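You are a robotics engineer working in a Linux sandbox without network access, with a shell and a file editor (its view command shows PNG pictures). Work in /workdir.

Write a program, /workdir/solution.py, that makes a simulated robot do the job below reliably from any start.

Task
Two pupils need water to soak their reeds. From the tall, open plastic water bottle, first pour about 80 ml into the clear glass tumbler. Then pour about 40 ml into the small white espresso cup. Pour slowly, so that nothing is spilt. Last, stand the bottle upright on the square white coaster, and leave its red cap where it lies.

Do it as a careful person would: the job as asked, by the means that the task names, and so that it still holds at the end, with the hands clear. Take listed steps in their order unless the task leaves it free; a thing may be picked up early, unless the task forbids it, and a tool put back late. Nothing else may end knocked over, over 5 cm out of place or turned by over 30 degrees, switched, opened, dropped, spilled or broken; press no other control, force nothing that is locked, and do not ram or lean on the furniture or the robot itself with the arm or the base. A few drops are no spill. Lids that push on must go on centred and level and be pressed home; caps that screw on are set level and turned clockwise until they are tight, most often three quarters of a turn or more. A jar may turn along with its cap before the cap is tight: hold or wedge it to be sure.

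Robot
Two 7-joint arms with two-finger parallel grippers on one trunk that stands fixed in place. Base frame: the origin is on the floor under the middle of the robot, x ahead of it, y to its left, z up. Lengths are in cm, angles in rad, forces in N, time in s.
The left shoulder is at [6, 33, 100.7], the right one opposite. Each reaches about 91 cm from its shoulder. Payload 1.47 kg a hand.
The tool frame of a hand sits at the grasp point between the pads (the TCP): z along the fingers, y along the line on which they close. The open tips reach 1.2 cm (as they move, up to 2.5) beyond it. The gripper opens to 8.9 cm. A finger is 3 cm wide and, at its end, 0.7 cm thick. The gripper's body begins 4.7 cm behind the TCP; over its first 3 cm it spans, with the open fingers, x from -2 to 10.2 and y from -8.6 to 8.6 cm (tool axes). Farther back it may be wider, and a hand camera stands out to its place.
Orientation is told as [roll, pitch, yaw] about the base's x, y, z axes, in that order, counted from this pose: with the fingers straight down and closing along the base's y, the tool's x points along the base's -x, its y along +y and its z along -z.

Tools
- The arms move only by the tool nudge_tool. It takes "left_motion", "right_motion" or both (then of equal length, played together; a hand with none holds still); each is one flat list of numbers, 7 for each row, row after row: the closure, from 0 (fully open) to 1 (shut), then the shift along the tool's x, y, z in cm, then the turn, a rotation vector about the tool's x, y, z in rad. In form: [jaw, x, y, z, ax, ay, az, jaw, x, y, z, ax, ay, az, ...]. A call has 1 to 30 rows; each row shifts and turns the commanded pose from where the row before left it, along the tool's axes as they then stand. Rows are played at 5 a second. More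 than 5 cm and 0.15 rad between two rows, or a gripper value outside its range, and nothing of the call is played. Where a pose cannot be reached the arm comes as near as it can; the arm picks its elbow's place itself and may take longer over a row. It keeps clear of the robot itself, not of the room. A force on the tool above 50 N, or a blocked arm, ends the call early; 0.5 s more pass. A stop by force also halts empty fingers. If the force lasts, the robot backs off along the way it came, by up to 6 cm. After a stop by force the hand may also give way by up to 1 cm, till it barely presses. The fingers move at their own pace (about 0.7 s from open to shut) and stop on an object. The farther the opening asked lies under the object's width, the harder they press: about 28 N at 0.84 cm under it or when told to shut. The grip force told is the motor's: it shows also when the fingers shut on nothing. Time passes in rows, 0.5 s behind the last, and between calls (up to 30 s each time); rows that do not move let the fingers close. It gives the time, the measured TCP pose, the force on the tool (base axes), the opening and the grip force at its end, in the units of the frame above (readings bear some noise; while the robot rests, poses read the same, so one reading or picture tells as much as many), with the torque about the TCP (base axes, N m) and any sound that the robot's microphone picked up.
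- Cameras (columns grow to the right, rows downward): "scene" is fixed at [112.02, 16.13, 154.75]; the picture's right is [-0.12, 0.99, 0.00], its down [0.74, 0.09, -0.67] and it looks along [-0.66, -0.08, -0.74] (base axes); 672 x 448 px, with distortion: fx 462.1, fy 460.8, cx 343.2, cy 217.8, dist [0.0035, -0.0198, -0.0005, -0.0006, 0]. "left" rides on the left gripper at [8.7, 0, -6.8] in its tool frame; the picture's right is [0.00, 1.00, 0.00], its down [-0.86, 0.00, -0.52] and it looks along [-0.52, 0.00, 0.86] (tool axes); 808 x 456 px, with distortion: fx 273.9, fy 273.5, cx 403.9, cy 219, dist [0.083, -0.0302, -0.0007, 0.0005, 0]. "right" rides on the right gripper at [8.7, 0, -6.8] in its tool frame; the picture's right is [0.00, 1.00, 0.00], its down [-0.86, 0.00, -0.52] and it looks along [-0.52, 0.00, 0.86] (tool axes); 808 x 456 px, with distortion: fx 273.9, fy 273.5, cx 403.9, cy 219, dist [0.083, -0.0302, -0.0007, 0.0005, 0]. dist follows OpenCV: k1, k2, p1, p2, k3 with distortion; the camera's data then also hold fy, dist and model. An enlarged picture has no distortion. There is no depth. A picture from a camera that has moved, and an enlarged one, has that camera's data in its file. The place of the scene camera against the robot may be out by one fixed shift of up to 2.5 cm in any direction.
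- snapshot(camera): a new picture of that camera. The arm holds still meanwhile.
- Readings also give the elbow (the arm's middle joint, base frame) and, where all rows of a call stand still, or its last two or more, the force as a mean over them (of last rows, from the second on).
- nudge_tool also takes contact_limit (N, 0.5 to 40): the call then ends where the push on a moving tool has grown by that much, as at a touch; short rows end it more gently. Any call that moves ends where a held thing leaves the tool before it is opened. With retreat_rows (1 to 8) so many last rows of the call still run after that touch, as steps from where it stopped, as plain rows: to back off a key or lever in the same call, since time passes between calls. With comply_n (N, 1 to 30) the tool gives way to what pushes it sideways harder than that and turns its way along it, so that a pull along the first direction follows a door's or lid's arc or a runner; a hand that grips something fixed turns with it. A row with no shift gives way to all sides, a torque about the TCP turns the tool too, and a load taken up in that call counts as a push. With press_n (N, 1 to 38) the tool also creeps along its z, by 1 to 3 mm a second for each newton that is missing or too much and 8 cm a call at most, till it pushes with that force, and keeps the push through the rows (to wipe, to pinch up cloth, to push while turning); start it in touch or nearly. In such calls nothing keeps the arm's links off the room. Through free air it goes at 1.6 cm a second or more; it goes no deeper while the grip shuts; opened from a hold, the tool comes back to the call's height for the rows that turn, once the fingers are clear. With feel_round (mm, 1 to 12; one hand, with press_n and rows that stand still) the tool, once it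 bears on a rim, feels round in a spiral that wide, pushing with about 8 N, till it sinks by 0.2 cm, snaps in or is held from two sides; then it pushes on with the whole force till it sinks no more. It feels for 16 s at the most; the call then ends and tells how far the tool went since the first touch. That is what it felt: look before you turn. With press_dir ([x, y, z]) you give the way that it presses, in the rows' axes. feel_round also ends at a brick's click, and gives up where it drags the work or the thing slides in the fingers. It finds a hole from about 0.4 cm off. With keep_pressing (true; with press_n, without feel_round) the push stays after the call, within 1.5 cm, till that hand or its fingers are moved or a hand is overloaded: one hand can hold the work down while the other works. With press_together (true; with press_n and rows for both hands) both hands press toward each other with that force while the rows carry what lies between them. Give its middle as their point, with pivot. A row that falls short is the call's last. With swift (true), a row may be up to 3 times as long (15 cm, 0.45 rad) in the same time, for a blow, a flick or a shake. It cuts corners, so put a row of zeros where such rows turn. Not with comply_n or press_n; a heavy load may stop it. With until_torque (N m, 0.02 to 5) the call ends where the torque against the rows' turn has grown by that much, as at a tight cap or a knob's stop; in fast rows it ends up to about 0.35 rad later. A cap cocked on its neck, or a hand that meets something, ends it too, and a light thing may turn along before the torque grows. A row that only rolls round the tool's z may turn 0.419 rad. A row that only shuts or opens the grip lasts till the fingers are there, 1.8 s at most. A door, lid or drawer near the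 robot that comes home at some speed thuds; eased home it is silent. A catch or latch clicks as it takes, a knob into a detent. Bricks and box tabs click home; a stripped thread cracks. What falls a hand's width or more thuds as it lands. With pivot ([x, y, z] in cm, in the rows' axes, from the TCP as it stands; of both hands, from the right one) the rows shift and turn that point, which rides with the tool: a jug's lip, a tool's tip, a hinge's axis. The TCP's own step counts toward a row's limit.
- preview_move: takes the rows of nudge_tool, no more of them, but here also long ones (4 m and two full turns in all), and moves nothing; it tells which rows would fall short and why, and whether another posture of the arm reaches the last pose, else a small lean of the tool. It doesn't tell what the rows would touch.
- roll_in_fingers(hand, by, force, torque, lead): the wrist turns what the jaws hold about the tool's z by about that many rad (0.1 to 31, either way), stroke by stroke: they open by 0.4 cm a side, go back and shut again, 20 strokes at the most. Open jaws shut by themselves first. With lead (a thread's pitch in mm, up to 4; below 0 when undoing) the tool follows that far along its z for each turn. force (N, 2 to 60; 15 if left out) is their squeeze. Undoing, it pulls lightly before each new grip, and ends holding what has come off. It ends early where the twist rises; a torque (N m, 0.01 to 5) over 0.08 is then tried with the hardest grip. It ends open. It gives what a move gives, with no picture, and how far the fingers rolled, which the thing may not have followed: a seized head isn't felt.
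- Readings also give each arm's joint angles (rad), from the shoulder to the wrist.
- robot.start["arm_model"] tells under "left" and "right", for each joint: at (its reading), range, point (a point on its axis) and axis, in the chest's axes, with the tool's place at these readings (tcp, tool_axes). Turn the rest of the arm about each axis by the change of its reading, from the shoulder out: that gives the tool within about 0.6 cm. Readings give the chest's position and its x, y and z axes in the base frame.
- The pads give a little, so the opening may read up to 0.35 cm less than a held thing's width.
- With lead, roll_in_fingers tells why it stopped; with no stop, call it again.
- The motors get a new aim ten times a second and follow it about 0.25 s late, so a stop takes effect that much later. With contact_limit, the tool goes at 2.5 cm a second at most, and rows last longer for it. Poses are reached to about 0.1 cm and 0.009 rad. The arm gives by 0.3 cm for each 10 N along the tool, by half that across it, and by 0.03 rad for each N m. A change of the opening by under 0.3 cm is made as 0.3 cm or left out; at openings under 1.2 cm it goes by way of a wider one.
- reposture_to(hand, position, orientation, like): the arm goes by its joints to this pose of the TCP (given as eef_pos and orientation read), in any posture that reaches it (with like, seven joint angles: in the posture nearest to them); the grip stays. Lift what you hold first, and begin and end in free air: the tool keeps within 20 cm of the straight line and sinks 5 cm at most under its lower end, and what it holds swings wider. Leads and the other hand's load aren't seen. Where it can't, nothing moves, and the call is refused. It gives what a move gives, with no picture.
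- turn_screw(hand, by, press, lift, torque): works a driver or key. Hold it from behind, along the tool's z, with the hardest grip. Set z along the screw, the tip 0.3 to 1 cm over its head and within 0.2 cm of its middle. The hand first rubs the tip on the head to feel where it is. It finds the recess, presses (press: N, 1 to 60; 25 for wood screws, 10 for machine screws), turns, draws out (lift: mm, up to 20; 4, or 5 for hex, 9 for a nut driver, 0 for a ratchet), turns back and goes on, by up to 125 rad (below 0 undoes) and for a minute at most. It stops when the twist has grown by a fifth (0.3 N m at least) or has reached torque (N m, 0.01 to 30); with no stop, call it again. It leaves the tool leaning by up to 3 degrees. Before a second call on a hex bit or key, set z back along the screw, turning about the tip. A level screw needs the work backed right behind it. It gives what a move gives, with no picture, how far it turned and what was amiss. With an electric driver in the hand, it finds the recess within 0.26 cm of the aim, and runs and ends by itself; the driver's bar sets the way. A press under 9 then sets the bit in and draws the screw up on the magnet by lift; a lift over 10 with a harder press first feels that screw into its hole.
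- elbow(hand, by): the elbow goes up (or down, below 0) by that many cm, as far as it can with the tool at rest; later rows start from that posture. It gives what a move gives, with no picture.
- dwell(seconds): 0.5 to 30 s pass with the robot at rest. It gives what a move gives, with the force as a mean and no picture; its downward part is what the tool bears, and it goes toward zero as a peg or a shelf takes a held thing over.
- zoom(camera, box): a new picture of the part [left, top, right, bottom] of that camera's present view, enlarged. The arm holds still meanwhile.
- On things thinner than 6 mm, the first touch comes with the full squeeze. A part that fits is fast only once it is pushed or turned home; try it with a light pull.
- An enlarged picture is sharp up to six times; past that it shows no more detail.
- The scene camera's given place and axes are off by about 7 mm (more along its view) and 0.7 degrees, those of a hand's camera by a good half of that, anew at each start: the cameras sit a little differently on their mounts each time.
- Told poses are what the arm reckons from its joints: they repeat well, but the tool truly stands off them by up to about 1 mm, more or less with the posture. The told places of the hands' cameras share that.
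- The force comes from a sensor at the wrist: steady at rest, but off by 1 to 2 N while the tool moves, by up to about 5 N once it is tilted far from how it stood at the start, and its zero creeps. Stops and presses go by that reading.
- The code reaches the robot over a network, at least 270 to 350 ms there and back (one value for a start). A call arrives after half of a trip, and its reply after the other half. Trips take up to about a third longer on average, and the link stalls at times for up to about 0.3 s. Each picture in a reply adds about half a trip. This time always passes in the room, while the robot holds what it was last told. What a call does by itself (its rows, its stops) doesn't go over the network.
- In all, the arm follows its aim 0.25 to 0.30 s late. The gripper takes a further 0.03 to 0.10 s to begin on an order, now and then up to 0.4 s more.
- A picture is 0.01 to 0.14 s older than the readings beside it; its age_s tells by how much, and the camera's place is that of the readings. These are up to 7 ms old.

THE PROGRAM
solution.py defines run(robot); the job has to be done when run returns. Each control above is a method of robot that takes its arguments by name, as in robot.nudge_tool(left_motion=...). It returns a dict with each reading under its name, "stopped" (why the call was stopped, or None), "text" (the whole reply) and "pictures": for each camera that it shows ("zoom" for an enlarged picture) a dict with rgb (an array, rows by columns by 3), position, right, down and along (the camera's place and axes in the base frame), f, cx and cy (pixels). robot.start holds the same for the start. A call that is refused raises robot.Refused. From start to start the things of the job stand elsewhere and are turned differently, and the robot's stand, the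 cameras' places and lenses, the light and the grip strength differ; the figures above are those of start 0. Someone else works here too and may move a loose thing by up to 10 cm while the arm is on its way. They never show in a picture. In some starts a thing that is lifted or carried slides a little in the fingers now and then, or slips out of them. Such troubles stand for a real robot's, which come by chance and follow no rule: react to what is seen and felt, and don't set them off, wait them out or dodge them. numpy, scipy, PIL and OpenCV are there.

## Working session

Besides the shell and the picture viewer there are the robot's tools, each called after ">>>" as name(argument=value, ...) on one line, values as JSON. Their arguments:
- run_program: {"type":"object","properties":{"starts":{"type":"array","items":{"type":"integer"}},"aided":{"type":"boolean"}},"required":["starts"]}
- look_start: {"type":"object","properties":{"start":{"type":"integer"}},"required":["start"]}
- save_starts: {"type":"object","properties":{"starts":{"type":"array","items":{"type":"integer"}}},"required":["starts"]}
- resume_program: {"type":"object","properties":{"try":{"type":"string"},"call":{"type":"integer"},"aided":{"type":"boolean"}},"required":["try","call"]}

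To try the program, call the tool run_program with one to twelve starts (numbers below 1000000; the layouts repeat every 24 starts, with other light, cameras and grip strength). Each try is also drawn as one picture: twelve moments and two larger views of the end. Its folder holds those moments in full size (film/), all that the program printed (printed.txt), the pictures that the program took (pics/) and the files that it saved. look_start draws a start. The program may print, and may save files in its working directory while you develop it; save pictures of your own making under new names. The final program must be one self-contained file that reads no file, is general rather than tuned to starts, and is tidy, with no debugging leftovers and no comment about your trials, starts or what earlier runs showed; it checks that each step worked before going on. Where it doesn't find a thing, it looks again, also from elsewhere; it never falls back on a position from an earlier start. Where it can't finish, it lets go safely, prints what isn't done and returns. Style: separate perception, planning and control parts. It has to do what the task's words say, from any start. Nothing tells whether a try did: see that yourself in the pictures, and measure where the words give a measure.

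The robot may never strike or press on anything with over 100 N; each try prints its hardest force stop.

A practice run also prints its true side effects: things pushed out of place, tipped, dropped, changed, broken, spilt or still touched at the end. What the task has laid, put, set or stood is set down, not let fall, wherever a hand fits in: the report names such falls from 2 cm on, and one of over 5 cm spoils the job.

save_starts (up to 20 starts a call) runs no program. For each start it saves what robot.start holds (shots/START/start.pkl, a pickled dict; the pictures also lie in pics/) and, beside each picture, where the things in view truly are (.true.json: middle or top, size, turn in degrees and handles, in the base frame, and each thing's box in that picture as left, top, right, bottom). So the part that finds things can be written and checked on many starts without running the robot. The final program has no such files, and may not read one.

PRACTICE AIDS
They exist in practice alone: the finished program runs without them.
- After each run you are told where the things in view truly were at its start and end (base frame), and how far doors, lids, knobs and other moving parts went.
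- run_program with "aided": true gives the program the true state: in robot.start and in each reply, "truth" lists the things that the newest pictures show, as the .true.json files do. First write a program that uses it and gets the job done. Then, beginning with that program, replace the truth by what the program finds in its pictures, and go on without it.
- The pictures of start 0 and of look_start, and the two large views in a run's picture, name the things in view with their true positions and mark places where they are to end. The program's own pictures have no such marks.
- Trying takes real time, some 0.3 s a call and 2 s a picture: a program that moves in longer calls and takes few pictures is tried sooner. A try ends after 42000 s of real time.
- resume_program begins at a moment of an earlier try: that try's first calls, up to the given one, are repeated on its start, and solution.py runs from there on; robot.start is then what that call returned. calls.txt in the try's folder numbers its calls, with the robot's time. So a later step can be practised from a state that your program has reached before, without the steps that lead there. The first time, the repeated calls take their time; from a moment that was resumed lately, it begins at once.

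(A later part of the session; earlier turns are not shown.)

```bash
cd /workdir/dev && cat src/b_see2.py src/c_plan.py
```

```text
# ======================================================================================
# Perception: the bottle from close by
# ======================================================================================

RING_TUBE = 0.115       # radius of the ring's rounded edge
RING_ON_BOTTLE = Pose(RING_HEIGHT * UP, np.eye(3))
FAR_TURNED = 18 * DEG
FAR_SIDE = np.linspace(-70, 70, 141) * DEG


def squeezed(width):
    """How the fingers flatten the soft bottle, as a scale along each of its axes."""
    return np.array([1.0, min(1.0, width / (2 * BODY_RADIUS)), 1.0])


def likeliest_pose(view, poses, scale):
    """The bottle's pose whose ring lies best on the red in the view, or None if none does."""
    red = cv2.GaussianBlur(view.redness(), (0, 0), 2.0)
    radii = RING_RADIUS + np.array([[-0.15], [0.3], [-0.8]])
    probes = scale * circle(radii, RING_HEIGHT, all_round(36)).reshape(-1, 3)
    found = view.sample(red, np.array([pose.apply(probes) for pose in poses]))
    scores = found.reshape(len(poses), 3, -1).mean(-1) @ [1, -1, -1]
    return poses[scores.argmax()] if scores.max() > 0.2 else None


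def fit_ring(view, guess, scale):
    """The bottle's pose from the outline of its ring, or None if that isn't near the guess."""
    ring, angles = guess @ RING_ON_BOTTLE, all_round(120)
    chroma = view.rgb[..., 0] - view.rgb[..., 1]
    for reach in (0.25, 0.2, 0.12, 0.08, 0.08):
        spokes = scale * circle(RING_RADIUS - RING_TUBE, 0, angles) @ ring.R.T
        along = np.roll(spokes, -1, 0) - np.roll(spokes, 1, 0)
        outward = unit(np.cross(ring.p + spokes - view.camera.p, along))
        steps = np.linspace(-reach, reach, 41)
        across = (ring.p + spokes)[:, None] + (RING_TUBE + steps[:, None]) * outward[:, None]
        fall = np.maximum(-np.gradient(view.sample(chroma, across), axis=1), 0)
        offsets = fall ** 3 @ steps / ((fall ** 3).sum(1) + 1e-9)
        sharp = fall.sum(1) > 20
        if sharp.mean() < 0.5:
            return None
        J = np.column_stack([outward, np.cross(spokes, outward) @ ring.R[:, :2]])[sharp]
        fit = least_squares(lambda x: J @ x - offsets[sharp], np.zeros(5), loss="soft_l1", f_scale=reach / 15)
        ring = Pose(ring.p + fit.x[:3], ring.R @ turn([*fit.x[3:], 0]))
    fitting = np.sum(np.abs(fit.fun) < 0.025) / len(angles)
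    return ring @ RING_ON_BOTTLE.inverse() if fitting > 0.5 else None


def locate_standing_bottle(view, guess):
    scale, shifts = np.ones(3), np.mgrid[-2:2:0.15, -1.5:1.5:0.15, -1:1:0.15].reshape(3, -1).T
    rough = likeliest_pose(view, [guess.shifted(guess.R @ shift) for shift in shifts], scale)
    return None if rough is None else fit_ring(view, rough, scale)


def locate_held_bottle(view, gripped, pivot, scale):
    """The pose of a bottle that may since have slid along its axis and turned about the pads, or None.

    Far turned, it shows its ring from the front, and the outline no longer tells its slant.
    """
    turns = [turn(angle * gripped.R[:, 1]) for angle in np.arange(-38, 15, 0.5) * DEG]
    poses = [Pose(pivot + R @ (gripped.p - pivot - slide * gripped.R[:, 2]), R @ gripped.R)
             for R in turns for slide in np.arange(-0.6, 3.5, 0.07)]
    rough = likeliest_pose(view, poses, scale)
    if rough is None or gripped.steps_to(rough, np.inf, FAR_TURNED) > 1:
        return rough
    return fit_ring(view, rough, scale)


def squeezed_width(view, bottle, opening):
    """The width at which the gripped bottle appears to stand as it did before the fingers closed."""
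    def nod(width):
        seen = fit_ring(view, bottle, squeezed(width))
        return 1 + abs(width - opening) if seen is None else abs(seen.R[:, 2] @ bottle.R[:, 0])
    return min(opening + np.arange(-0.2, 0.36, 0.025), key=nod)


def far_wall(bottle, scale, heights):
    return bottle.apply(scale * circle(BODY_RADIUS, heights, FAR_SIDE))


def wall_lines(view, bottle, scale):
    """The heights of the edges that run all across the bottle's far wall."""
    step = 0.02
    heights = np.arange(0.5, SHOULDER, step)[:, None]
    image = np.log(cv2.GaussianBlur(view.rgb, (0, 0), 1.0) + 20)
    unbroken = brighter_below = 0
    for slant in np.arange(-0.45, 0.46, 0.05):
        wall = view.sample(image, far_wall(bottle, scale, heights + slant * np.sin(FAR_SIDE)))
        slope = ndimage.gaussian_filter(wall, (2, 1, 0), order=(1, 0, 0)) / step
        edge = np.linalg.norm(slope, axis=-1)
        edge = np.maximum(edge - ndimage.percentile_filter(edge, 40, (41, 1)), 0)
        edge /= edge + 0.5
        unbroken = np.maximum(unbroken, np.sort(edge, axis=1)[:, 15:90].mean(1))
        brighter_below = np.maximum(brighter_below, (edge ** 3 * (slope.sum(-1) < 0)).mean(1))
    is_line = (unbroken == ndimage.maximum_filter1d(unbroken, 25)) & (unbroken > 0.35)
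    return [heights[k + brighter_below[k:k + 21].argmax(), 0] for k in np.flatnonzero(is_line[10:-10])]


def is_water_line(view, bottle, scale, height):
    """The water is a little greener than the label, and most so just under its surface."""
    def tint(middle):
        wall = view.sample(view.rgb, far_wall(bottle, scale, middle + np.linspace(-0.2, 0.2, 9)[:, None]))
        return np.median(np.log(wall + 20).mean(0) @ [-0.5, 1, -0.5])
    under = tint(height - 0.35)
    return 0.007 < under - tint(height + 0.35) and -0.004 < under - tint(1.0) < 0.06


def water_level(view, bottle, scale):
    """The water's depth in the upright bottle, or None. The label's top edge serves as a gauge mark."""
    lines = wall_lines(view, bottle, scale)
    level = min((height for height in lines if is_water_line(view, bottle, scale, height)), default=None)
    if level is None or bottle.R[2, 2] < np.cos(2 * DEG):
        return None
    mark = min(lines, key=lambda height: abs(height - LABEL_TOP))
    if mark > level and abs(mark - LABEL_TOP) < 0.5:
        eye_height = bottle.inverse().apply(view.camera.p)[2]
        level -= (mark - LABEL_TOP) * (eye_height - level) / (eye_height - mark)
    elif level < LABEL_TOP - 1:
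        return None
    return level + 0.8 * BODY_RADIUS * bottle.R[2, 0]


# ======================================================================================
# Planning: the arm and its room
# ======================================================================================

GRIP_HEIGHT, GRIP_PITCH = 11.5, 15 * DEG
OPEN_WIDTH, HOLD_WIDTH = 8.3, 5.5
GRIP_ON_BOTTLE = Pose(GRIP_HEIGHT * UP, pointing(0.0, GRIP_PITCH))
MARGIN = 1.5

WORK_AREA, WORK_RADIUS = np.array([70.0, 6.0, 77.0]), 36.0      # what the left hand can serve
SURVEY_ROUNDS = (   # where the camera stands and what it looks at, from the work area's middle
    (((-26, 6, 42), (-8, -6)), ((-15, -13, 42), (5, 1)), ((0, 21, 41), (2, -3)), ((-16, 18, 39), (2, 2))),
    (((-8, 28, 39), (-2, -6)), ((2, 8, 39), (14, 6)), ((-8, -6, 46), (4, -8)), ((-30, 0, 48), (-14, -2))),
)
ELBOW_UP = np.array([0.5, 0.0, 0.0, 1.8, 0.0, 0.2, 0.0])        # leaves the wrist free to roll both ways
LOOKOUT = Pose(np.array([36.0, -36.0, 120.0]), turn(25 * DEG * UP) @ FINGERS_DOWN)     # of the right hand


class Arm:
    """Kinematics of one arm; like the robot, it follows a path with the least joint motion."""
    LONGEST_STRETCH = 63.8      # from the shoulder to the wrist

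    def __init__(self, start, side):
        model = start["arm_model"][side]
        chest = Pose(np.array(start["chest position"]), np.array(start["chest axes"]).T)
        self.home = np.array(model["at"])
        self.low, self.high = np.array(model["range"]).T + [[0.06], [-0.06]]
        self.points = chest.apply(np.array(model["point"]))
        self.axes = unit(np.array(model["axis"]) @ chest.R.T)
        self.tool = chest @ Pose(np.array(model["tcp"]), np.array(model["tool_axes"]).T)
        self.shoulder = self.points[0]

    def forward(self, joints):
        link, points, axes = Pose(np.zeros(3), np.eye(3)), [], []
        for point, axis, angle in zip(self.points, self.axes, joints - self.home):
            points.append(link.apply(point))
            axes.append(link.R @ axis)
            R = turn(axis * angle)
            link = link @ Pose(point - R @ point, R)
        return link @ self.tool, np.array(points), np.array(axes)

    def stretch(self, joints):
        return np.linalg.norm(self.forward(joints)[1][4] - self.shoulder)

    def solve(self, pose, joints):
        """Joint angles near the given ones that reach the pose, or None."""
        for _ in range(40):
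            tool, points, axes = self.forward(joints)
            error = np.r_[(pose.p - tool.p) / 25, turn_vector(pose.R @ tool.R.T)]
            if np.linalg.norm(error) < 3e-3:
                return joints
            J = np.vstack([np.cross(axes, tool.p - points).T / 25, axes.T])
            step = J.T @ np.linalg.solve(J @ J.T + 2e-3 * np.eye(6), error)
            joints = np.clip(joints + step * min(1, 0.4 / np.abs(step).max()), self.low, self.high)
        return None

    def trace(self, path, joints):
        """Poses and joint angles all along a path, or None if some of it is out of reach."""
        states = [(self.forward(joints)[0], joints)]
        longest = max(self.LONGEST_STRETCH, self.stretch(joints) + 0.3)
        for goal in path:
            first = states[-1][0]
            count = int(first.steps_to(goal, 2.5, 0.15)) + 1
            for k in range(1, count + 1):
                pose = first.toward(goal, k / count)
                joints = self.solve(pose, joints)
                if joints is None or self.stretch(joints) > longest:
                    return None
                states.append((pose, joints))
        return states

    def strain(self, joints):
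        """Zero in an easy posture; grows toward full stretch and the joints' limits."""
        slack = np.minimum(joints - self.low, self.high - joints).min()
        return max(0, self.stretch(joints) - self.LONGEST_STRETCH + 3) / 3 + max(0, 0.2 - slack) / 0.2

    def wrist_balls(self, joints):
        _, points, axes = self.forward(joints)
        wrist, aside = points[4], axes[5]
        back = axes[4] * np.sign(axes[4] @ (points[3] - wrist))
        centres = [wrist, wrist - 2 * aside, wrist + 6.5 * aside,
                   wrist + 6.5 * aside + 7 * back, wrist + 2 * aside + 14 * back, wrist + 22 * back]
        return np.column_stack([centres, np.full(len(centres), 5.0)])


def hand_balls(opening):
    """Balls (x, y, z, radius) that cover the gripper and its camera, in the tool frame."""
    pad = opening / 2
    half = [(x, pad + out, z, r) for x in (-0.8, 0.8)
            for out, z, r in ((0.2, 1.5, 0.9), (0.5, 0, 1.0), (0.6, -1.4, 1.1), (0.8, -2.8, 1.2))]
    half += [(0, pad + 1.3, -4.5, 1.8), (0, pad / 2 + 4.6, -7.2, 1.9), (0, 4.8, -9.5, 2.3),
             (0, 2.2, -8.5, 3.4), (0, 1.5, -12, 4.2)]
    middle = [(-3.8, 0, -10.5, 2.6), (0, 0, -16, 5.0), (0, 0, -21, 4.6), (0, 0, -26, 4.6),
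              (9.3, 0, -7.8, 2.3)]
    return np.vstack([half, np.array(half) * [1, -1, 1, 1], middle])


def bottle_balls():
    body = [(0, 0, z, 3.1) for z in np.linspace(3.1, 13.3, 9)]
    neck = [(0, 0, z, r) for z, r in ((15, 2.65), (16.5, 2.15), (18, 1.65), (19.6, 1.65), (21, 1.35))]
    heel = np.column_stack([circle(2.5, 0.6, all_round(16)), np.full(16, 0.6)])
    return np.vstack([body, neck, heel])


def placed(balls, pose):
    return np.column_stack([pose.apply(balls[:, :3]), balls[:, 3]])


def loaded_hand_balls(held):
    return np.vstack([hand_balls(HOLD_WIDTH), placed(bottle_balls(), held)])


def columns_of(desk, names):
    """Upright cylinders (x, y, radius, top) that hold the named things."""
    columns = [(*desk.places[n], SHAPES[n].radius, desk.z + SHAPES[n].top) for n in names]
    if "cup" in names:
        columns.append((*desk.places["cup"], CUP_HANDLE_REACH, desk.z + CUP_HANDLE_TOP))
    return np.array(columns).reshape(-1, 4)


def obstacles(desk, names=("tumbler", "cup")):
    return np.vstack([columns_of(desk, names), desk.clutter, (0, 0, 1e3, desk.z + LOW_CLUTTER)])


def gaps(balls, columns):
    """How far each ball's centre is beside, and over, each column."""
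    beside = np.linalg.norm(balls[:, None, :2] - columns[:, :2], axis=-1) - columns[:, 2]
    return np.maximum(beside, 0), balls[:, 2:3] - columns[:, 3]


def clearance(balls, columns):
    beside, over = gaps(balls, columns)
    return (np.hypot(beside, np.maximum(over, 0)) - balls[:, 3:]).min()


def lift_needed(balls, columns, margin):
    beside, over = gaps(balls, columns)
    room = (balls[:, 3:] + margin) ** 2 - beside ** 2
    return np.max(np.sqrt(np.abs(room)) - over, where=room > 0, initial=0.0)


def least_clearance(arm, states, balls, columns):
    return min(clearance(np.vstack([placed(balls, pose), arm.wrist_balls(joints)]), columns)
               for pose, joints in states)


def raised(pose, desk):
    """The same pose at the height at which the hand, with the bottle or without, clears everything."""
    height = max(obstacles(desk)[:, 3].max() + 3.0 + GRIP_HEIGHT, desk.z + MOUTH_HEIGHT + 7.0)
    return Pose(at_height(pose.p, height), pose.R)


def at_least_raised(pose, desk):
    return max(pose, raised(pose, desk), key=lambda option: option.p[2])


def viewing_pose(eye, target):
    sight = np.subtract(target, eye)
    dip = np.arctan2(-sight[2], np.hypot(*sight[:2]))
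    R = pointing(azimuth_of(sight), dip - CAMERA_DIP + 5 * DEG)
    return Pose(eye - R @ CAMERA_ON_TOOL.p, R)


def survey_poses(stations):
    return [viewing_pose(WORK_AREA + eye, WORK_AREA + (*target, 0)) for eye, target in stations]


def looking_past_bottle(pose, point, aside, down):
    """The pose shifted, at its height, till the point shows at these slopes from the camera's axis."""
    camera = pose @ CAMERA_ON_TOOL
    ray = camera.R @ [aside, down, 1.0]
    return pose.shifted(point - camera.p - ray * (point[2] - camera.p[2]) / ray[2])


def search_poses(arm, desk, name):
    """Level poses, to the left of where a thing last stood, from which a held bottle does not hide it."""
    straight = azimuth_of(desk.point(name) - arm.shoulder)
    for swing, aside, down in ((5, 0.9, 0.4), (-15, 0.75, 0.3), (25, 1.05, 0.45), (40, 0.85, 0.2)):
        level = raised(Pose(np.zeros(3), pointing(straight + swing * DEG, GRIP_PITCH)), desk)
        yield looking_past_bottle(level, desk.mark(name), aside, down)


# ======================================================================================
# Planning: taking the bottle and setting it down
# ======================================================================================


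def upright(foot, azimuth):
    return Pose(foot, turn(azimuth * UP))


def backed_off(grip, distance):
    """A pose on the way to a grip: straight behind it at first, then curving upward."""
    return grip.shifted(-distance * grip.R[:, 2] + 0.1 * max(0, distance - 6) ** 2 * UP)


def way_up(arm, joints, desk, pose, held):
    """Straight up and then upright, drawing in toward the shoulder as far as the arm needs it."""
    top, straight = at_least_raised(pose, desk), azimuth_of(pose.p - arm.shoulder)
    carrying = Pose(top.p, turn(straight * UP) @ held.R.T)
    for back in np.arange(0, 25, 3):
        inward = -back * heading(straight)
        path = [pose.toward(top, 0.6), top.shifted(inward / 3), carrying.shifted(inward)]
        states = arm.trace(path, joints)
        if states and arm.stretch(states[-1][1]) < arm.LONGEST_STRETCH - 2:
            return path
    return [top, carrying]


def choose_side(arm, joints, desk, foot, route):
    """The azimuth from which the open hand has most room round a bottle that stands at `foot`.

    `route` gives the path of the hand for a grip pose.
    """
    straight = azimuth_of(foot - arm.shoulder)
    balls, columns, options = hand_balls(OPEN_WIDTH), obstacles(desk), []
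    for swing in np.arange(-56, 41, 8) * DEG:
        states = arm.trace(route(upright(foot, straight + swing) @ GRIP_ON_BOTTLE), joints)
        if states is None:
            continue
        room = least_clearance(arm, states, balls, columns[:-1])
        strain = max(arm.strain(q) for _, q in states[len(states) // 2:])
        options.append((min(room, 2.5) - 0.7 * strain - 0.6 * abs(swing), room, straight + swing))
    if not options or max(options)[1] < -0.5:
        raise Failure("the hand has no free way there")
    return max(options)[2]


# ======================================================================================
# Planning: where to hold the bottle for a pour
# ======================================================================================

RIM_GAP = 0.7           # between the bottle's neck and the rim that it pours over
LIP_SETBACK = {"tumbler": 1.3, "cup": 0.9}      # the stream arcs forward from the lip


@dataclass
class Stance:
    """A way to hold the bottle over a vessel: the tool pose for every tilt of the bottle."""
    lip: np.ndarray     # where the lip would be without any lift
    azimuth: float      # the way that the mouth points
    spin: float         # of the hand round the bottle's axis; at 0 it would be on top
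    held: Pose
    tilts: tuple = (0.0,)
    lifts: tuple = (0.0,)

    def lift(self, tilt):
        return np.interp(tilt, self.tilts, self.lifts)

    def pose(self, tilt):
        lean = turn(self.azimuth * UP) @ turn([0, tilt, 0])
        foot = self.lip + self.lift(tilt) * UP - lean @ [MOUTH_RADIUS, 0, MOUTH_HEIGHT]
        return Pose(foot, lean @ turn(self.spin * UP)) @ self.held.inverse()

    def run_up(self, tilt):
        return [self.pose(t) for t in np.linspace(self.tilts[0], tilt, 4)]

    def way_in(self, desk):
        """Upright on high, tilted there with the vessel in full view, then over the vessel and down."""
        tilt = self.tilts[0]
        low = self.pose(tilt).shifted(max(1.0, 10.0 - self.lift(tilt)) * UP + 3.0 * heading(self.azimuth))
        low = low.shifted(lift_needed(placed(loaded_hand_balls(self.held), low), obstacles(desk), MARGIN) * UP)
        over = at_least_raised(low, desk)
        high = looking_past_bottle(over, self.lip, 0.88 * np.sign(self.spin), -0.3)
        return [Pose(high.p, self.pose(0.0).R), high, over, low]


def with_lifts(stance, desk, name, tilts, wrists=None):
    """The stance with the lip, at each tilt, as low as the room round the vessel allows."""
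    flat = replace(stance, tilts=(0.0,), lifts=(0.0,))
    own = columns_of(desk, [name])
    others = obstacles(desk, [n for n, _ in SERVINGS if n != name])
    balls, lifts = loaded_hand_balls(stance.held), []
    for k, tilt in enumerate(tilts):
        body = placed(balls if wrists is None else np.vstack([balls, wrists[k]]), flat.pose(tilt))
        lifts.append(max(lift_needed(body, own, RIM_GAP), lift_needed(body, others[:-1], MARGIN),
                         lift_needed(body, others[-1:], 0.3)))
    return replace(stance, tilts=tuple(tilts), lifts=tuple(lifts))


def fit_stance(arm, joints, desk, name, stance, tilts, from_afar):
    """Fit a stance to the vessel and the whole arm. Gives it and its strain, or None."""
    lip = desk.point(name, SHAPES[name].top) - LIP_SETBACK[name] * heading(stance.azimuth)
    stance = with_lifts(replace(stance, lip=lip), desk, name, tilts)
    if from_afar:
        states = arm.trace(stance.way_in(desk), joints)
        if states is None:
            return None
        joints = states[-1][1]
    wrists, strain = [], 0.0
    for tilt in tilts:
        states = arm.trace([stance.pose(tilt)], joints)
        if states is None:
            return None
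        pose, joints = states[-1]
        wrists.append(placed(arm.wrist_balls(joints), pose.inverse()))
        strain = max(strain, arm.strain(joints))
    return with_lifts(stance, desk, name, tilts, wrists), strain


def choose_stance(arm, joints, desk, name, held, tilts, first_flow):
    """The stance in easy reach in which the water has the shortest fall."""
    straight = azimuth_of(desk.point(name) - arm.shoulder)
    options = []
    for side in (1, -1):
        for swing in np.arange(-50, 51, 12.5) * DEG:
            for spin in (50 * DEG, 62 * DEG):
                draft = Stance(np.zeros(3), straight - side * (85 * DEG + swing), side * spin, held)
                fit = fit_stance(arm, joints, desk, name, draft, tilts, True)
                if fit is not None:
                    cost = fit[0].lift(first_flow) + fit[1] + 0.6 * abs(swing) + 0.5 * (side < 0)
                    options.append((cost, fit[0]))
    if not options:
        raise Setback(f"the {name} is out of reach")
    return min(options, key=lambda option: option[0])[1]
```

```bash
cd /workdir/dev && cat src/d_flow.py src/e_hand.py
```

```text
# ======================================================================================
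# Planning: how far and how long to tilt
# ======================================================================================

ROW_TIME, MOST_ROWS = 0.2, 30
CALL_PAUSE = 0.9        # the arm rests this long between two calls
WEIR = 24.3             # flow over the lip, per cube of the water's height above it
POUR_HEAD = 0.8         # a slow stream that does not yet break up into drops
TIP_RATE, BACK_RATE = 5 * DEG, 10 * DEG
RUN_UP = 9 * DEG        # a pour begins and ends this far short of the tilt at which water comes


def bottle_slices(top):
    edges = np.linspace(BOTTLE_HEIGHTS[0], top, 151)
    heights = (edges[1:] + edges[:-1]) / 2
    return heights, np.interp(heights, BOTTLE_HEIGHTS, BOTTLE_BORES), edges[1] - edges[0]


def volume_at_level(level):
    _, radii, thickness = bottle_slices(level)
    return np.pi * thickness * np.sum(radii ** 2)


def volume_at_tilt(tilt, head):
    """What the tilted bottle holds with the surface `head` above its lip."""
    heights, radii, thickness = bottle_slices(MOUTH_HEIGHT)
    tilt, head = np.asarray(tilt)[..., None], np.asarray(head)[..., None]
    surface = BOTTLE_BORES[-1] - ((MOUTH_HEIGHT - heights) * np.cos(tilt) + head) / np.sin(tilt)
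    cut = np.clip(surface / radii, -1, 1)
    return thickness * np.sum(radii ** 2 * (np.arccos(cut) - cut * np.sqrt(1 - cut ** 2)), axis=-1)


def tilt_for(volume, head=0.0):
    tilts = np.arange(115, 30, -1) * DEG
    return np.interp(volume, volume_at_tilt(tilts, head), tilts)


def flow(volume, tilt):
    heads = np.linspace(0, 2, 11)
    return WEIR * np.interp(volume, volume_at_tilt(tilt, heads), heads) ** 3


def outflow(volume, tilts):
    """What runs out while the rows with these tilts are played."""
    rows = np.arange(len(tilts))
    ends = (rows + 1) * ROW_TIME + rows // MOST_ROWS * CALL_PAUSE
    times = np.column_stack([ends - 0.999 * ROW_TIME, ends]).ravel()
    step, left = 0.05, volume
    for tilt in np.interp(np.arange(0, ends[-1], step), times, np.r_[tilts[0], np.repeat(tilts, 2)[:-1]]):
        left -= step * flow(left, tilt)
    return volume - left


def plan_tilts(volume, amount):
    """The tilt for each row of a pour: tip to a steady stream, keep it up, and break off in time."""
    ramp, left = [tilt_for(volume) - RUN_UP], volume
    while left > max(volume - amount - 5, 3):
        ramp.append(min(ramp[-1] + TIP_RATE * ROW_TIME, tilt_for(left, POUR_HEAD)))
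        left -= ROW_TIME * flow(left, ramp[-1])
    rest = tilt_for(volume - amount) - RUN_UP

    def broken_off(moment):
        rows = np.arange(len(ramp) + MOST_ROWS)
        tilts = (np.interp(np.minimum(rows, moment), rows[:len(ramp)], ramp)
                 - BACK_RATE * ROW_TIME * np.maximum(rows - moment, 0))
        return tilts[(rows <= moment) | (tilts > rest)]

    moments = np.arange(0, len(ramp), 0.5)
    return broken_off(np.interp(amount, [outflow(volume, broken_off(m)) for m in moments], moments))


# ======================================================================================
# Control: one hand
# ======================================================================================


class Hand:
    """Moves one hand along paths given in the base frame, and keeps its latest readings."""
    CLOSURES, WIDTHS = (1.0, 0.3, 0.0), (0.0, 6.2, 8.88)

    def __init__(self, robot, side):
        self.robot, self.side = robot, side
        self.arm = Arm(robot.start, side)
        self.reply = robot.start
        self.aim = self.pose        # rows count from the commanded pose, not the measured one
        self.closure = 0.0
        self.mount = AS_TOLD

    def reading(self, name):
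        return np.array(self.reply[f"{self.side}_{name}"], float)

    @property
    def pose(self):
        R = Rotation.from_euler("xyz", self.reading("orientation")).as_matrix() @ FINGERS_DOWN
        return Pose(self.reading("eef_pos"), R)

    @property
    def joints(self):
        return self.reading("joint angles")

    def play(self, poses, **options):
        """One call, with a row for each pose. Gives the reason if it was stopped."""
        rows, last = [], self.aim
        for pose in poses:
            step = last.inverse() @ pose
            rows += [float(v) for v in (self.closure, *step.p, *turn_vector(step.R))]
            last = pose
        self.reply = self.robot.nudge_tool(**{f"{self.side}_motion": rows}, **options)
        strayed = self.reply["stopped"] or last.steps_to(self.pose, 0.5, 0.03) > 1
        self.aim = self.pose if strayed else last.toward(self.pose, 0.3)
        return self.reply["stopped"]

    def follow(self, path, speed=9.0, turn_speed=0.35):
        """Go through the poses, easing in and out so that the water stays calm."""
        keys = [self.aim, *path]
        spans = [max(a.steps_to(b, speed, turn_speed), 1e-6) for a, b in zip(keys, path)]
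        times = np.r_[0, np.cumsum(spans)]
        calls = int(times[-1] / ROW_TIME / (MOST_ROWS - 3)) + 1
        rows = int(times[-1] / ROW_TIME / calls) + 3
        eased = (1 - np.cos(np.pi * np.arange(1, rows + 1) / rows)) / 2
        for call in range(calls):
            spots = np.interp((call + eased) / calls * times[-1], times, np.arange(len(keys)))
            legs = np.minimum(spots.astype(int), len(path) - 1)
            stopped = self.play([keys[k].toward(keys[k + 1], s - k) for k, s in zip(legs, spots)])
            if stopped:
                raise Failure(f"the {self.side} arm was stopped: {stopped}")
        if self.pose.steps_to(path[-1], 0.8, 0.04) > 1:
            raise Setback(f"the {self.side} arm fell short of its aim")

    def open_to(self, width):
        self.closure = np.interp(width, self.WIDTHS, self.CLOSURES)
        self.play([self.aim])

    def reposture(self, pose, like):
        orientation = Rotation.from_matrix(pose.R @ FINGERS_DOWN.T).as_euler("xyz")
        self.reply = self.robot.reposture_to(hand=self.side, position=pose.p.tolist(),
                                             orientation=orientation.tolist(), like=like.tolist())
        self.aim = self.pose

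    def lift_elbow(self):
        with suppress(self.robot.Refused):
            self.reply = self.robot.elbow(hand=self.side, by=20)
            self.aim = self.pose

    def upward_force(self):
        return self.robot.dwell(seconds=1.0)[f"{self.side}_mean force"][2]

    def look(self, blockers):
        return View(self.robot.snapshot(camera=self.side)["pictures"][self.side], self.mount, blockers)

    def look_closer(self, view, points, blockers=()):
        """An enlarged picture of the part of the present view that holds the points."""
        size = np.array(view.clear.shape[::-1])
        pixels = view.project(points).reshape(-1, 2)
        pixels = np.clip(pixels[pixels[:, 0] > -size[0]], 20, size - 20)
        box = [int(v) for v in (*pixels.min(0) - 20, *pixels.max(0) + 20)]
        return View(self.robot.zoom(camera=self.side, box=box)["pictures"]["zoom"], self.mount, blockers)
```

```bash
cd /workdir/dev && cat src/f_job.py
```

```text
# ======================================================================================
# Control: the job
# ======================================================================================

MOVED_AT_MOST = 13.0    # how far from its last place a thing is looked for
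SIGHT_TILT = 64 * DEG   # up to this tilt the camera sees the vessel under the bottle's mouth
SLIP_AT_POUR = (1.8, 11 * DEG)      # the most that the bottle may have slid and turned in the fingers
TRIES = 4


class Job:
    def __init__(self, robot):
        self.start = robot.start
        self.hand, self.helper = Hand(robot, "left"), Hand(robot, "right")
        self.arm = self.hand.arm
        self.desk = None
        self.held = None        # the bottle's pose in the tool frame
        self.gripped = None     # the same as the camera saw it when the fingers closed
        self.trim = AS_TOLD     # takes the error out of the bottle's pose as the camera sees it
        self.scale = None       # how the fingers flatten the bottle
        self.volume = None
        self.last_served = None
        self.poured = {name: 0.0 for name, _ in SERVINGS}
        self.on_coaster = False

    # ---- looking ---------------------------------------------------------------------

    def in_the_way(self):
        balls = hand_balls(self.hand.reading("opening")) if self.held is None else loaded_hand_balls(self.held)
        return placed(balls, self.hand.pose)

    def look(self):
        return self.hand.look(self.in_the_way())

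    def survey(self):
        """Look from several sides until all the things are found, and learn how the cameras sit."""
        views = [View(self.start["pictures"]["left"], blockers=self.in_the_way())]
        self.helper.follow([LOOKOUT], speed=15)
        first = survey_poses(SURVEY_ROUNDS[0])[0].shifted(8 * UP)
        self.hand.follow([Pose(at_height(self.hand.aim.p, LOOKOUT.p[2]), self.hand.aim.R)], speed=15)
        self.hand.reposture(first, self.arm.solve(first, ELBOW_UP))
        for stations in SURVEY_ROUNDS:
            for pose in survey_poses(stations):
                if self.arm.trace([pose], self.hand.joints):
                    self.hand.follow([pose], speed=15, turn_speed=0.45)
                    views.append(self.look())
            z = rough_desk_height(views[1:], WORK_AREA, WORK_RADIUS)
            places = {name: agreed_place(views, name, at_height(WORK_AREA, z + shape.mark), WORK_RADIUS)
                      for name, shape in SHAPES.items()}
            missing = [name for name, place in places.items() if place is None]
            if not missing:
                break
        else:
            raise Failure("could not find the " + " and the ".join(missing))
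        self.hand.mount, self.desk = settle(views, Desk(z, places))
        for view in views:
            view.cover(placed(bottle_balls(), upright(self.desk.point("bottle"), 0.0)))
        self.desk.clutter = tall_clutter(views, self.desk, WORK_AREA, WORK_RADIUS)
        view = self.helper.look(self.in_the_way())
        point, sureness = spot_thing(view, "coaster", self.desk.mark("coaster"), 2.0)
        if sureness >= 1:
            self.helper.mount = AS_TOLD.shifted((self.desk.mark("coaster") - point) @ view.told.R)

    def find(self, name, view, hand=None):
        """Bring a thing's place up to date from the present view. Tells whether it shows."""
        point = confirm_thing(view, name, self.desk.mark(name))
        if point is None:
            point, sureness = spot_thing(view, name, self.desk.mark(name), MOVED_AT_MOST)
            if 0.5 < sureness < 1.2:
                around = point + circle(SHAPES[name].radius + 1, 0, all_round(24))
                closer = (hand or self.hand).look_closer(view, around, self.in_the_way())
                point, sureness = spot_thing(closer, name, point, 1.0)
            if sureness < 1:
                return False
        self.desk.places[name] = point[:2]
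        return True

    def search(self, name):
        """Look for a thing that has gone out of sight, from one side after another."""
        self.rise()
        poses = survey_poses(sum(SURVEY_ROUNDS, ())) if self.held is None else search_poses(self.arm, self.desk, name)
        for pose in poses:
            if self.arm.trace([pose], self.hand.joints):
                self.move([pose])
                if self.find(name, self.look()):
                    return
        raise Failure(f"the {name} is no longer to be seen")

    def has_moved(self, name, place):
        return np.linalg.norm(self.desk.places[name] - place) > 1.5

    def is_as_planned(self, name, view):
        """Whether a thing, and the vessels if they show, still stand where they did."""
        before = dict(self.desk.places)
        if not self.find(name, view):
            self.search(name)
            return False
        for other in self.poured.keys() - {name}:
            self.find(other, view)
        return not any(self.has_moved(*entry) for entry in before.items())

    def see_hold(self):
        """Measure how the bottle now sits in the fingers. Gives the view, or None if that doesn't show."""
        view, tool = self.look(), self.hand.pose
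        bottle = locate_held_bottle(view, tool @ self.gripped, tool.p, self.scale)
        if bottle is None:
            return None
        self.held = tool.inverse() @ bottle @ self.trim
        return view

    def check_hold(self):
        for _ in range(TRIES):
            view = self.see_hold()
            if view is not None:
                return view
            self.move([self.hand.aim.shifted(0.7 * UP)])
        raise Setback("the camera does not show how the bottle sits in the fingers")

    def has_slipped(self, slide=1.3, angle=6 * DEG):
        return self.held.inverse().steps_to(GRIP_ON_BOTTLE, slide, angle) > 1

    # ---- carrying --------------------------------------------------------------------

    def move(self, path, **pace):
        try:
            self.hand.follow(path, **pace)
        finally:
            self.feel_bottle()

    def feel_bottle(self):
        if self.held is not None and self.hand.reading("gripper_force") < 3:
            self.desk.places["bottle"] = (self.hand.pose @ self.held).p[:2]
            self.let_go()
            raise Setback("the bottle slipped out of the fingers")

    def rise(self):
        """Go straight up, clear of everything, and bring a held bottle upright."""
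        if self.held is None:
            self.move([at_least_raised(self.hand.aim, self.desk)])
        else:
            self.move(way_up(self.arm, self.hand.joints, self.desk, self.hand.aim, self.held))

    def let_go(self):
        self.held = None
        for width in (5.8, 6.4, OPEN_WIDTH):
            self.hand.open_to(width)
        self.move([backed_off(self.hand.aim, 6), backed_off(self.hand.aim, 8)], speed=5)
        self.rise()

    # ---- taking the bottle -----------------------------------------------------------

    def approach(self):
        """Close in on the bottle, look by look. Gives its pose, or None if it has been moved."""
        stages = (17, 13, 10, 7, 4, 0)
        azimuth = choose_side(self.arm, self.hand.joints, self.desk, self.desk.point("bottle"),
                              lambda grip: [backed_off(grip, distance) for distance in stages])
        standing = upright(self.desk.point("bottle"), azimuth)
        self.move([raised(backed_off(standing @ GRIP_ON_BOTTLE, stages[0]), self.desk)], speed=15)
        self.hand.lift_elbow()
        if not self.is_as_planned("bottle", self.look()):
            return None
        for distance in stages:
            self.move([backed_off(standing @ GRIP_ON_BOTTLE, distance)])
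            view = self.look()
            seen = locate_standing_bottle(view, standing)
            if seen is None:
                self.find("bottle", view)
                self.move([backed_off(standing @ GRIP_ON_BOTTLE, max(distance, 7))])
                self.rise()
                return None
            ring = (seen @ RING_ON_BOTTLE).p
            self.desk.places["bottle"] = ring[:2]
            standing = upright(self.desk.point("bottle"), azimuth)
        self.trim = seen.inverse() @ upright(ring - RING_HEIGHT * UP, azimuth)
        return seen @ self.trim

    def take_bottle(self):
        self.hand.open_to(OPEN_WIDTH)
        for _ in range(TRIES):
            bottle = self.approach()
            if bottle is not None:
                break
        else:
            raise Failure("could not get the fingers round the bottle")
        self.move([bottle @ GRIP_ON_BOTTLE])
        for width in (6.6, 6.1, 5.6, 5.1):
            self.hand.open_to(width)
        self.held = self.hand.pose.inverse() @ bottle
        self.gripped = self.held @ self.trim.inverse()
        self.feel_bottle()
        self.scale = squeezed(squeezed_width(self.look(), bottle @ self.trim.inverse(), self.hand.reading("opening")))
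        self.move([self.hand.aim.shifted(1.5 * UP)], speed=3)
        self.check_hold()
        self.rise()

    def ensure_good_hold(self):
        """Take the bottle anew if it has slid or turned too far in the fingers. Gives the last view."""
        view = self.check_hold()
        for _ in range(TRIES):
            if not self.has_slipped():
                break
            self.put_back()
            self.take_bottle()
            view = self.check_hold()
        return view

    # ---- pouring ---------------------------------------------------------------------

    def gauge(self):
        """The water in the bottle, once two looks against different backgrounds agree; else None."""
        readings = []
        for swing in (14, -28, -12, 26, 14, -21):
            view = self.ensure_good_hold()
            bottle = self.hand.pose @ self.held
            wall = far_wall(bottle, self.scale, np.array([[0.0], [SHOULDER + 0.5]]))
            level = water_level(self.hand.look_closer(view, wall), bottle, self.scale)
            if level is not None:
                readings.append(volume_at_level(level))
                alike = [volume for volume in readings if abs(volume - readings[-1]) < 3]
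                if len(alike) > 1:
                    return np.mean(alike)
            aim = self.hand.aim
            inward = 0.0 if level is not None else at_height(self.desk.point("bottle") - aim.p, 0) / 2
            other = Pose(aim.p + inward, turn(swing * DEG * UP) @ righting(bottle.R[:, 2]) @ aim.R)
            if self.arm.trace([other], self.hand.joints):
                self.move([other])
        return None

    def line_up(self, name, first, deepest):
        """Bring the lip over the vessel. Gives the stance, or None if the vessel or the bottle shifted."""
        tilts = np.linspace(min(SIGHT_TILT, first - 4 * DEG), deepest, 9)
        stance = choose_stance(self.arm, self.hand.joints, self.desk, name, self.held, tilts, first + RUN_UP)
        way = stance.way_in(self.desk)
        for leg in (way[:2], way[2:]):
            self.move(leg)
            view = self.check_hold()
            if self.has_slipped(*SLIP_AT_POUR) or not self.is_as_planned(name, view):
                return None
        fit = fit_stance(self.arm, self.hand.joints, self.desk, name, replace(stance, held=self.held), tilts, False)
        if fit is None:
            return None
        self.move(fit[0].run_up(first), speed=6, turn_speed=0.2)
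        self.check_hold()
        if self.has_slipped(*SLIP_AT_POUR) or fit[0].held.steps_to(self.held, 1.5, 5 * DEG) > 1:
            return None
        return replace(fit[0], held=self.held)

    def pour(self, name, amount):
        tilts = plan_tilts(self.volume, amount)
        for _ in range(TRIES):
            stance = self.line_up(name, tilts[0], tilts.max())
            if stance is not None:
                break
            self.rise()
            self.ensure_good_hold()
        else:
            raise Failure(f"could not bring the bottle over the {name}")
        for first in range(0, len(tilts), MOST_ROWS):
            if self.hand.play([stance.pose(tilt) for tilt in tilts[first:first + MOST_ROWS]]):
                break
        self.book(name, amount)
        self.feel_bottle()
        self.move(stance.run_up(tilts[0])[::-1] + stance.way_in(self.desk)[-1:], speed=7, turn_speed=0.25)
        place = self.desk.places[name]
        if self.find(name, self.check_hold()) and self.has_moved(name, place):
            print(f"The {name} was moved during the pour; some water may have missed it.")
        self.rise()

    def book(self, name, amount):
        self.last_served = name
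        self.poured[name] += amount
        self.volume -= amount

    def is_served(self, name, amount):
        return self.poured[name] > amount - max(5.0, 0.09 * amount)

    def take_stock(self):
        """Gauge the bottle, and correct by it the amount that was last poured."""
        left = self.gauge()
        if self.last_served is None:
            if left is None:
                raise Setback("the water level in the bottle cannot be read")
            self.volume = left
        elif left is None:
            print(f"The level cannot be read; the amount in the {self.last_served} is reckoned from the flow.")
        else:
            self.book(self.last_served, self.volume - left)

    def serve(self, name, amount):
        """Pour, see by the bottle's level what came out, and top up if it was too little."""
        for _ in range(TRIES):
            if self.is_served(name, amount):
                return
            wanted = amount - self.poured[name]
            if self.volume < wanted + 5:
                raise Failure("there is too little water in the bottle")
            self.pour(name, wanted)
            self.take_stock()
        if not self.is_served(name, amount):
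            raise Failure(f"too little water runs into the {name}")

    # ---- setting the bottle down -----------------------------------------------------

    def hover_over(self, foot):
        """Carry the bottle to above a spot. Gives the azimuth at which the hand has room there."""
        def route(grip):
            return [raised(grip, self.desk), grip, backed_off(grip, 6), raised(backed_off(grip, 8), self.desk)]
        azimuth = choose_side(self.arm, self.hand.joints, self.desk, foot, route)
        self.move([raised(upright(foot, azimuth) @ self.held.inverse(), self.desk)])
        return azimuth

    def lower_to(self, foot, azimuth):
        self.see_hold()
        self.move([upright(foot, azimuth) @ self.held.inverse()], speed=6)

    def set_down(self, foot, azimuth):
        """Lower the bottle until the desk bears it, and let go."""
        self.lower_to(foot + 1.5 * UP, azimuth)
        hanging, lowest = self.hand.upward_force(), self.hand.aim.p[2] - 2.5
        for _ in range(TRIES):
            drops = np.arange(0.1, max(self.hand.aim.p[2] - lowest, 0.15), 0.1)
            self.hand.play([self.hand.aim.shifted(-drop * UP) for drop in drops], contact_limit=3)
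            if self.hand.upward_force() > hanging + 0.7:
                return self.let_go()
        raise Failure("the bottle does not come to stand")

    def put_back(self):
        foot = self.desk.point("bottle")
        self.set_down(foot, self.hover_over(foot))

    def watch_coaster(self):
        """The right hand's camera keeps the coaster in sight while the bottle hides it from the left's."""
        return self.find("coaster", self.helper.look(self.in_the_way()), self.helper)

    def stand_on_coaster(self):
        for again in range(TRIES):
            place = self.desk.places["coaster"]
            azimuth = self.hover_over(self.desk.mark("coaster"))
            if not self.watch_coaster() and not again:
                self.search("coaster")
            elif not self.has_moved("coaster", place):
                self.lower_to(self.desk.mark("coaster") + 5 * UP, azimuth)
                self.watch_coaster()
                if not self.has_moved("coaster", place):
                    return self.set_down(self.desk.mark("coaster"), azimuth)
                self.rise()
        raise Failure("could not bring the bottle over the coaster")

    def see_bottle_on_coaster(self):
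        self.desk.places["bottle"] = self.desk.places["coaster"]
        view = self.look()
        self.find("coaster", view)
        if not self.find("bottle", view):
            self.search("bottle")
        return not self.has_moved("bottle", self.desk.places["coaster"])

    # ---- the whole -------------------------------------------------------------------

    def attempt(self):
        """Take the bottle and do what is still to be done."""
        self.take_bottle()
        if not self.is_served(*SERVINGS[-1]):
            self.take_stock()
            for name, amount in SERVINGS:
                self.serve(name, amount)
        self.stand_on_coaster()
        self.on_coaster = self.see_bottle_on_coaster()
        if not self.on_coaster:
            raise Setback("the bottle does not stand on the middle of the coaster")

    def do(self):
        self.survey()
        for again in range(TRIES + 2):
            try:
                if again:
                    self.free_hand()
                    self.search("bottle")
                return self.attempt()
            except Setback as setback:
                print(f"Setback: {setback}.")
        raise Failure("there were too many setbacks")

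    def free_hand(self):
        """Stand a held bottle back where it was taken from, and move the hand clear."""
        if self.desk is not None:
            self.rise()
        if self.held is not None:
            self.put_back()

    def report(self):
        for name, amount in SERVINGS:
            state = "Done" if self.is_served(name, amount) else "NOT done"
            print(f"{state}: {amount:.0f} ml into the {name} ({self.poured[name]:.0f} ml poured).")
        print(f"{'Done' if self.on_coaster else 'NOT done'}: the bottle stood on the coaster.")


def run(robot):
    job = Job(robot)
    try:
        job.do()
    except (Failure, robot.Refused) as trouble:
        print(f"Cannot finish: {trouble}.")
        try:
            job.free_hand()
        except (Failure, robot.Refused) as further:
            print(f"Cannot put the bottle back: {further}.")
    job.report()
```

```bash
cd /workdir/dev && cat tr.sh ed.py logwrap.py dry.py fake.py verify.py; ls ../; ls -d ../*/011* | head
```

```text
#!/bin/bash
grep -E "${2:-.}" /workdir/runs/$1/trace.txt | sed 's/ q \[.*//; s/np.float64//g; s/array//g; s/ r=[0-9]*//; s/  */ /g' | cut -c1-${3:-130}
def sub(f,a,b,n=1):
    f=f if '/' in f or f.endswith('.py') else [g for g in __import__('glob').glob('/workdir/dev/src/*.py') if g.split('/')[-1][:-3].endswith(f)][0]
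    s=open(f).read(); assert s.count(a)==n,(f,s.count(a),a); open(f,'w').write(s.replace(a,b))


# ---------------- development logging ----------------
import pickle, time, traceback
np.set_printoptions(precision=2, suppress=True, linewidth=200)
LOG=[]; TRUE={}; LINES=[]; T0=time.time(); JOB=[None]; NOW=[0,0]
def say(*a): LINES.append('#%d t=%.1f r=%d '%(NOW[1],NOW[0],time.time()-T0)+' '.join(str(x) for x in a))
def txy(name):
    t=TRUE.get({'bottle':'water bottle','cup':'espresso cup'}.get(name,name))
    if t is None: return np.zeros(2)
    p=np.array(t['centre'][:2]); return p-1.2*heading(t['yaw']*DEG)[:2] if name=='cup' else p
class Proxy:
    def __init__(s,r):
        s.r=r; s.Refused=r.Refused; s.start=r.start; s.note('start',{},r.start)
    def note(s,name,k,r):
        NOW[0]=r.get('time_s',NOW[0]); j=JOB[0]
        for t in r.get('truth',[]):
            o=TRUE.get(t['name'])
            if o and 'centre' in t and np.linalg.norm(np.subtract(o['centre'],t['centre']))>0.35 and (t['name']!='water bottle' or j.held is None): say('MOVED',t['name'],o['centre'],t['centre'],'hand',j.hand.pose.p)
            TRUE[t['name']]=t
        e={a:b for a,b in r.items() if a not in('pictures','truth')}
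        e['cams']={}
        for c,p in r.get('pictures',{}).items():
            e['cams'][c]={a:b for a,b in p.items() if a!='rgb'}; cv2.imwrite('my_%03d_%s.png'%(NOW[1],c),p['rgb'][...,::-1])
        if j: e.update(tool=tuple(j.hand.pose),held=j.held and tuple(j.held),mount=tuple(j.hand.mount),rmount=tuple(j.helper.mount),opening=float(j.hand.reading('opening')),where=[f.name for f in traceback.extract_stack() if hasattr(Job,f.name)])
        e['true']=dict(TRUE); LOG.append((name,k,e))
        if r.get('stopped'): say('STOPPED',r['stopped'])
        if 'sound' in r.get('text',''): say('SOUND',[l for l in r['text'].splitlines() if 'sound' in l])
    def __getattr__(s,name):
        def f(**k):
            NOW[1]+=1; r=getattr(s.r,name)(**k); s.note(name,k,r); return r
        return f
def after(owner,name,g):
    f=globals()[name] if owner is None else getattr(owner,name)
    def w(*a,**k):
        r=f(*a,**k); g(r,*a,**k); return r
    if owner is None: globals()[name]=w
    else: setattr(owner,name,w)
def share_in_view(view, name, point):
    return view.sample(view.clear, point + circle(SHAPES[name].radius, 0, all_round(36)[None])).mean()
def relhold(j):
    r=GRIP_ON_BOTTLE@j.held; return r.apply(GRIP_HEIGHT*UP)-GRIP_HEIGHT*UP,turn_vector(r.R)/DEG
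after(Job,'survey',lambda r,j:say('survey z %.2f'%j.desk.z,{n:p-txy(n) for n,p in j.desk.places.items()},'mount',j.hand.mount.p,turn_vector(j.hand.mount.R)/DEG,j.helper.mount.p,'clutter',len(j.desk.clutter),j.desk.clutter[:,3].max(initial=0),'q',j.hand.joints))
after(None,'spot_thing',lambda r,v,n,m,reach:JOB[0].desk is not None and say('   spot',n,reach,'%.2f'%r[1],r[0][:2]-txy(n)))
after(None,'locate_standing_bottle',lambda r,v,g:(r is None or JOB[0].held is None) and say('  ring',r and ((r@RING_ON_BOTTLE).p-at_height(txy('bottle'),94.6),r.R[2,:2]/DEG)))
after(Job,'see_hold',lambda r,j:say('  hold' if r else '  hold NONE',*relhold(j),j.hand.reading('opening'),j.hand.reading('gripper_force'),'err',(j.hand.pose@j.held).apply(10.65*UP)-TRUE.get('water bottle',{'centre':0})['centre'],'q',j.hand.joints))
after(None,'wall_lines',lambda r,*a:say('  lines',np.array(r)))
after(None,'water_level',lambda r,*a:say('  level',r and (round(r,2),round(volume_at_level(r),1))))
after(None,'choose_side',lambda r,arm,q,d,f,_:say('side %.0f swing %.0f'%(r/DEG,(r-azimuth_of(f-arm.shoulder))/DEG)))
after(None,'choose_stance',lambda r,*a:say('stance az %.0f spin %.0f'%(r.azimuth/DEG,r.spin/DEG),np.array(r.lifts)))
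after(None,'confirm_thing',lambda r,v,n,p:say('   confirm',n,'share %.2f'%share_in_view(v,n,p),None if r is None else r[:2]-txy(n)))
after(None,'plan_tilts',lambda r,v,a:(say('PLAN V %.1f want %.1f'%(v,a),len(r),'max %.2f'%(r.max()/DEG)),LOG.append(('plan',{},dict(v=v,a=a,tilts=r,n=NOW[1])))))
after(Job,'gauge',lambda r,*a:(say('GAUGE',r),LOG.append(('gauge',{},dict(v=r)))))
after(Hand,'upward_force',lambda r,h:say('force',r,h.pose.p))
after(Job,'__init__',lambda r,j,robot:JOB.__setitem__(0,j))
after(None,'squeezed_width',lambda r,v,b,o:say('width',r,o))
after(Hand,'lift_elbow',lambda r,h:say('elbow',h.joints,h.reading('elbow'),h.reply['text'][-150:].replace('\n',' ')))
real_run=run
def run(robot):
    try: real_run(Proxy(robot))
    except Exception: say(traceback.format_exc()); print(traceback.format_exc()[-600:])
    finally:
        open('trace.txt','w').write('\n'.join(LINES)+'\n'); pickle.dump(LOG,open('log.pkl','wb'))
        print('real',round(time.time()-T0),'sim',NOW[0])
_pt=plan_tilts
def plan_tilts(v,a):
    class A(np.ndarray):
        def max(s): return top
    top=_pt(v,a).max(); return np.array([tilt_for(JOB[0].volume)-RUN_UP-2*DEG]*2).view(A)
def _book(j,name,amount): j.poured[name]+=amount
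Job.book=_book
RNG=[None]; FAKED=set()
def _shift(j,name):
    if name in FAKED: return
    FAKED.add(name)
    if RNG[0] is None: RNG[0]=np.random.default_rng(int(abs(j.start['left_eef_pos'][0])*100))
    for _ in range(100):
        d=RNG[0].uniform(7,10)*heading(RNG[0].uniform(0,7))[:2]; p=j.desk.places[name]+d
        cols=np.vstack([columns_of(j.desk,[n for n in SHAPES if n!=name]),j.desk.clutter])
        if (np.linalg.norm(cols[:,:2]-p,axis=1)-cols[:,2]).min()>SHAPES[name].radius+0.5: break
    j.desk.places[name]=p; say('FAKE',name,d,p)
def before(owner,name,g):
    f=getattr(owner,name)
    def w(*a,**k): g(*a,**k); return f(*a,**k)
    setattr(owner,name,w)
before(Job,'approach',lambda j:_shift(j,'bottle'))
before(Job,'pour',lambda j,n,a:_shift(j,n))
before(Job,'stand_on_coaster',lambda j:_shift(j,'coaster'))
def _verify(r,j):
    if j.desk is None or j.held is not None: return
    for name,_ in SERVINGS:
        P=j.desk.point(name,3); az=azimuth_of(P-j.arm.shoulder)
        for back,up,sw in ((25,31,0.4),(25,31,0.0),(20,33,0.2)):
            pose=viewing_pose(P-back*heading(az-sw)+up*UP,P)
            if j.arm.trace([pose],j.hand.joints):
                j.hand.follow([Pose(at_height(j.hand.aim.p,105),j.hand.aim.R),Pose(at_height(pose.p,max(pose.p[2],103)),pose.R)],15,0.45); v=j.look()
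                j.hand.look_closer(v,j.desk.point(name)+circle(SHAPES[name].radius-1,np.array([[0],[SHAPES[name].top]]),all_round(12))); say('VERIFY',name)
                j.hand.look_closer(v,j.desk.point(name)+circle(15,0,all_round(12))); say('DROPS',name)
                break
after(Job,'report',_verify)
dev
pics
runs
shots
solution.py
start0
../runs/011_start11
../runs/011_start26
../runs/011_start27
../runs/011_start31
../runs/011_start33
```

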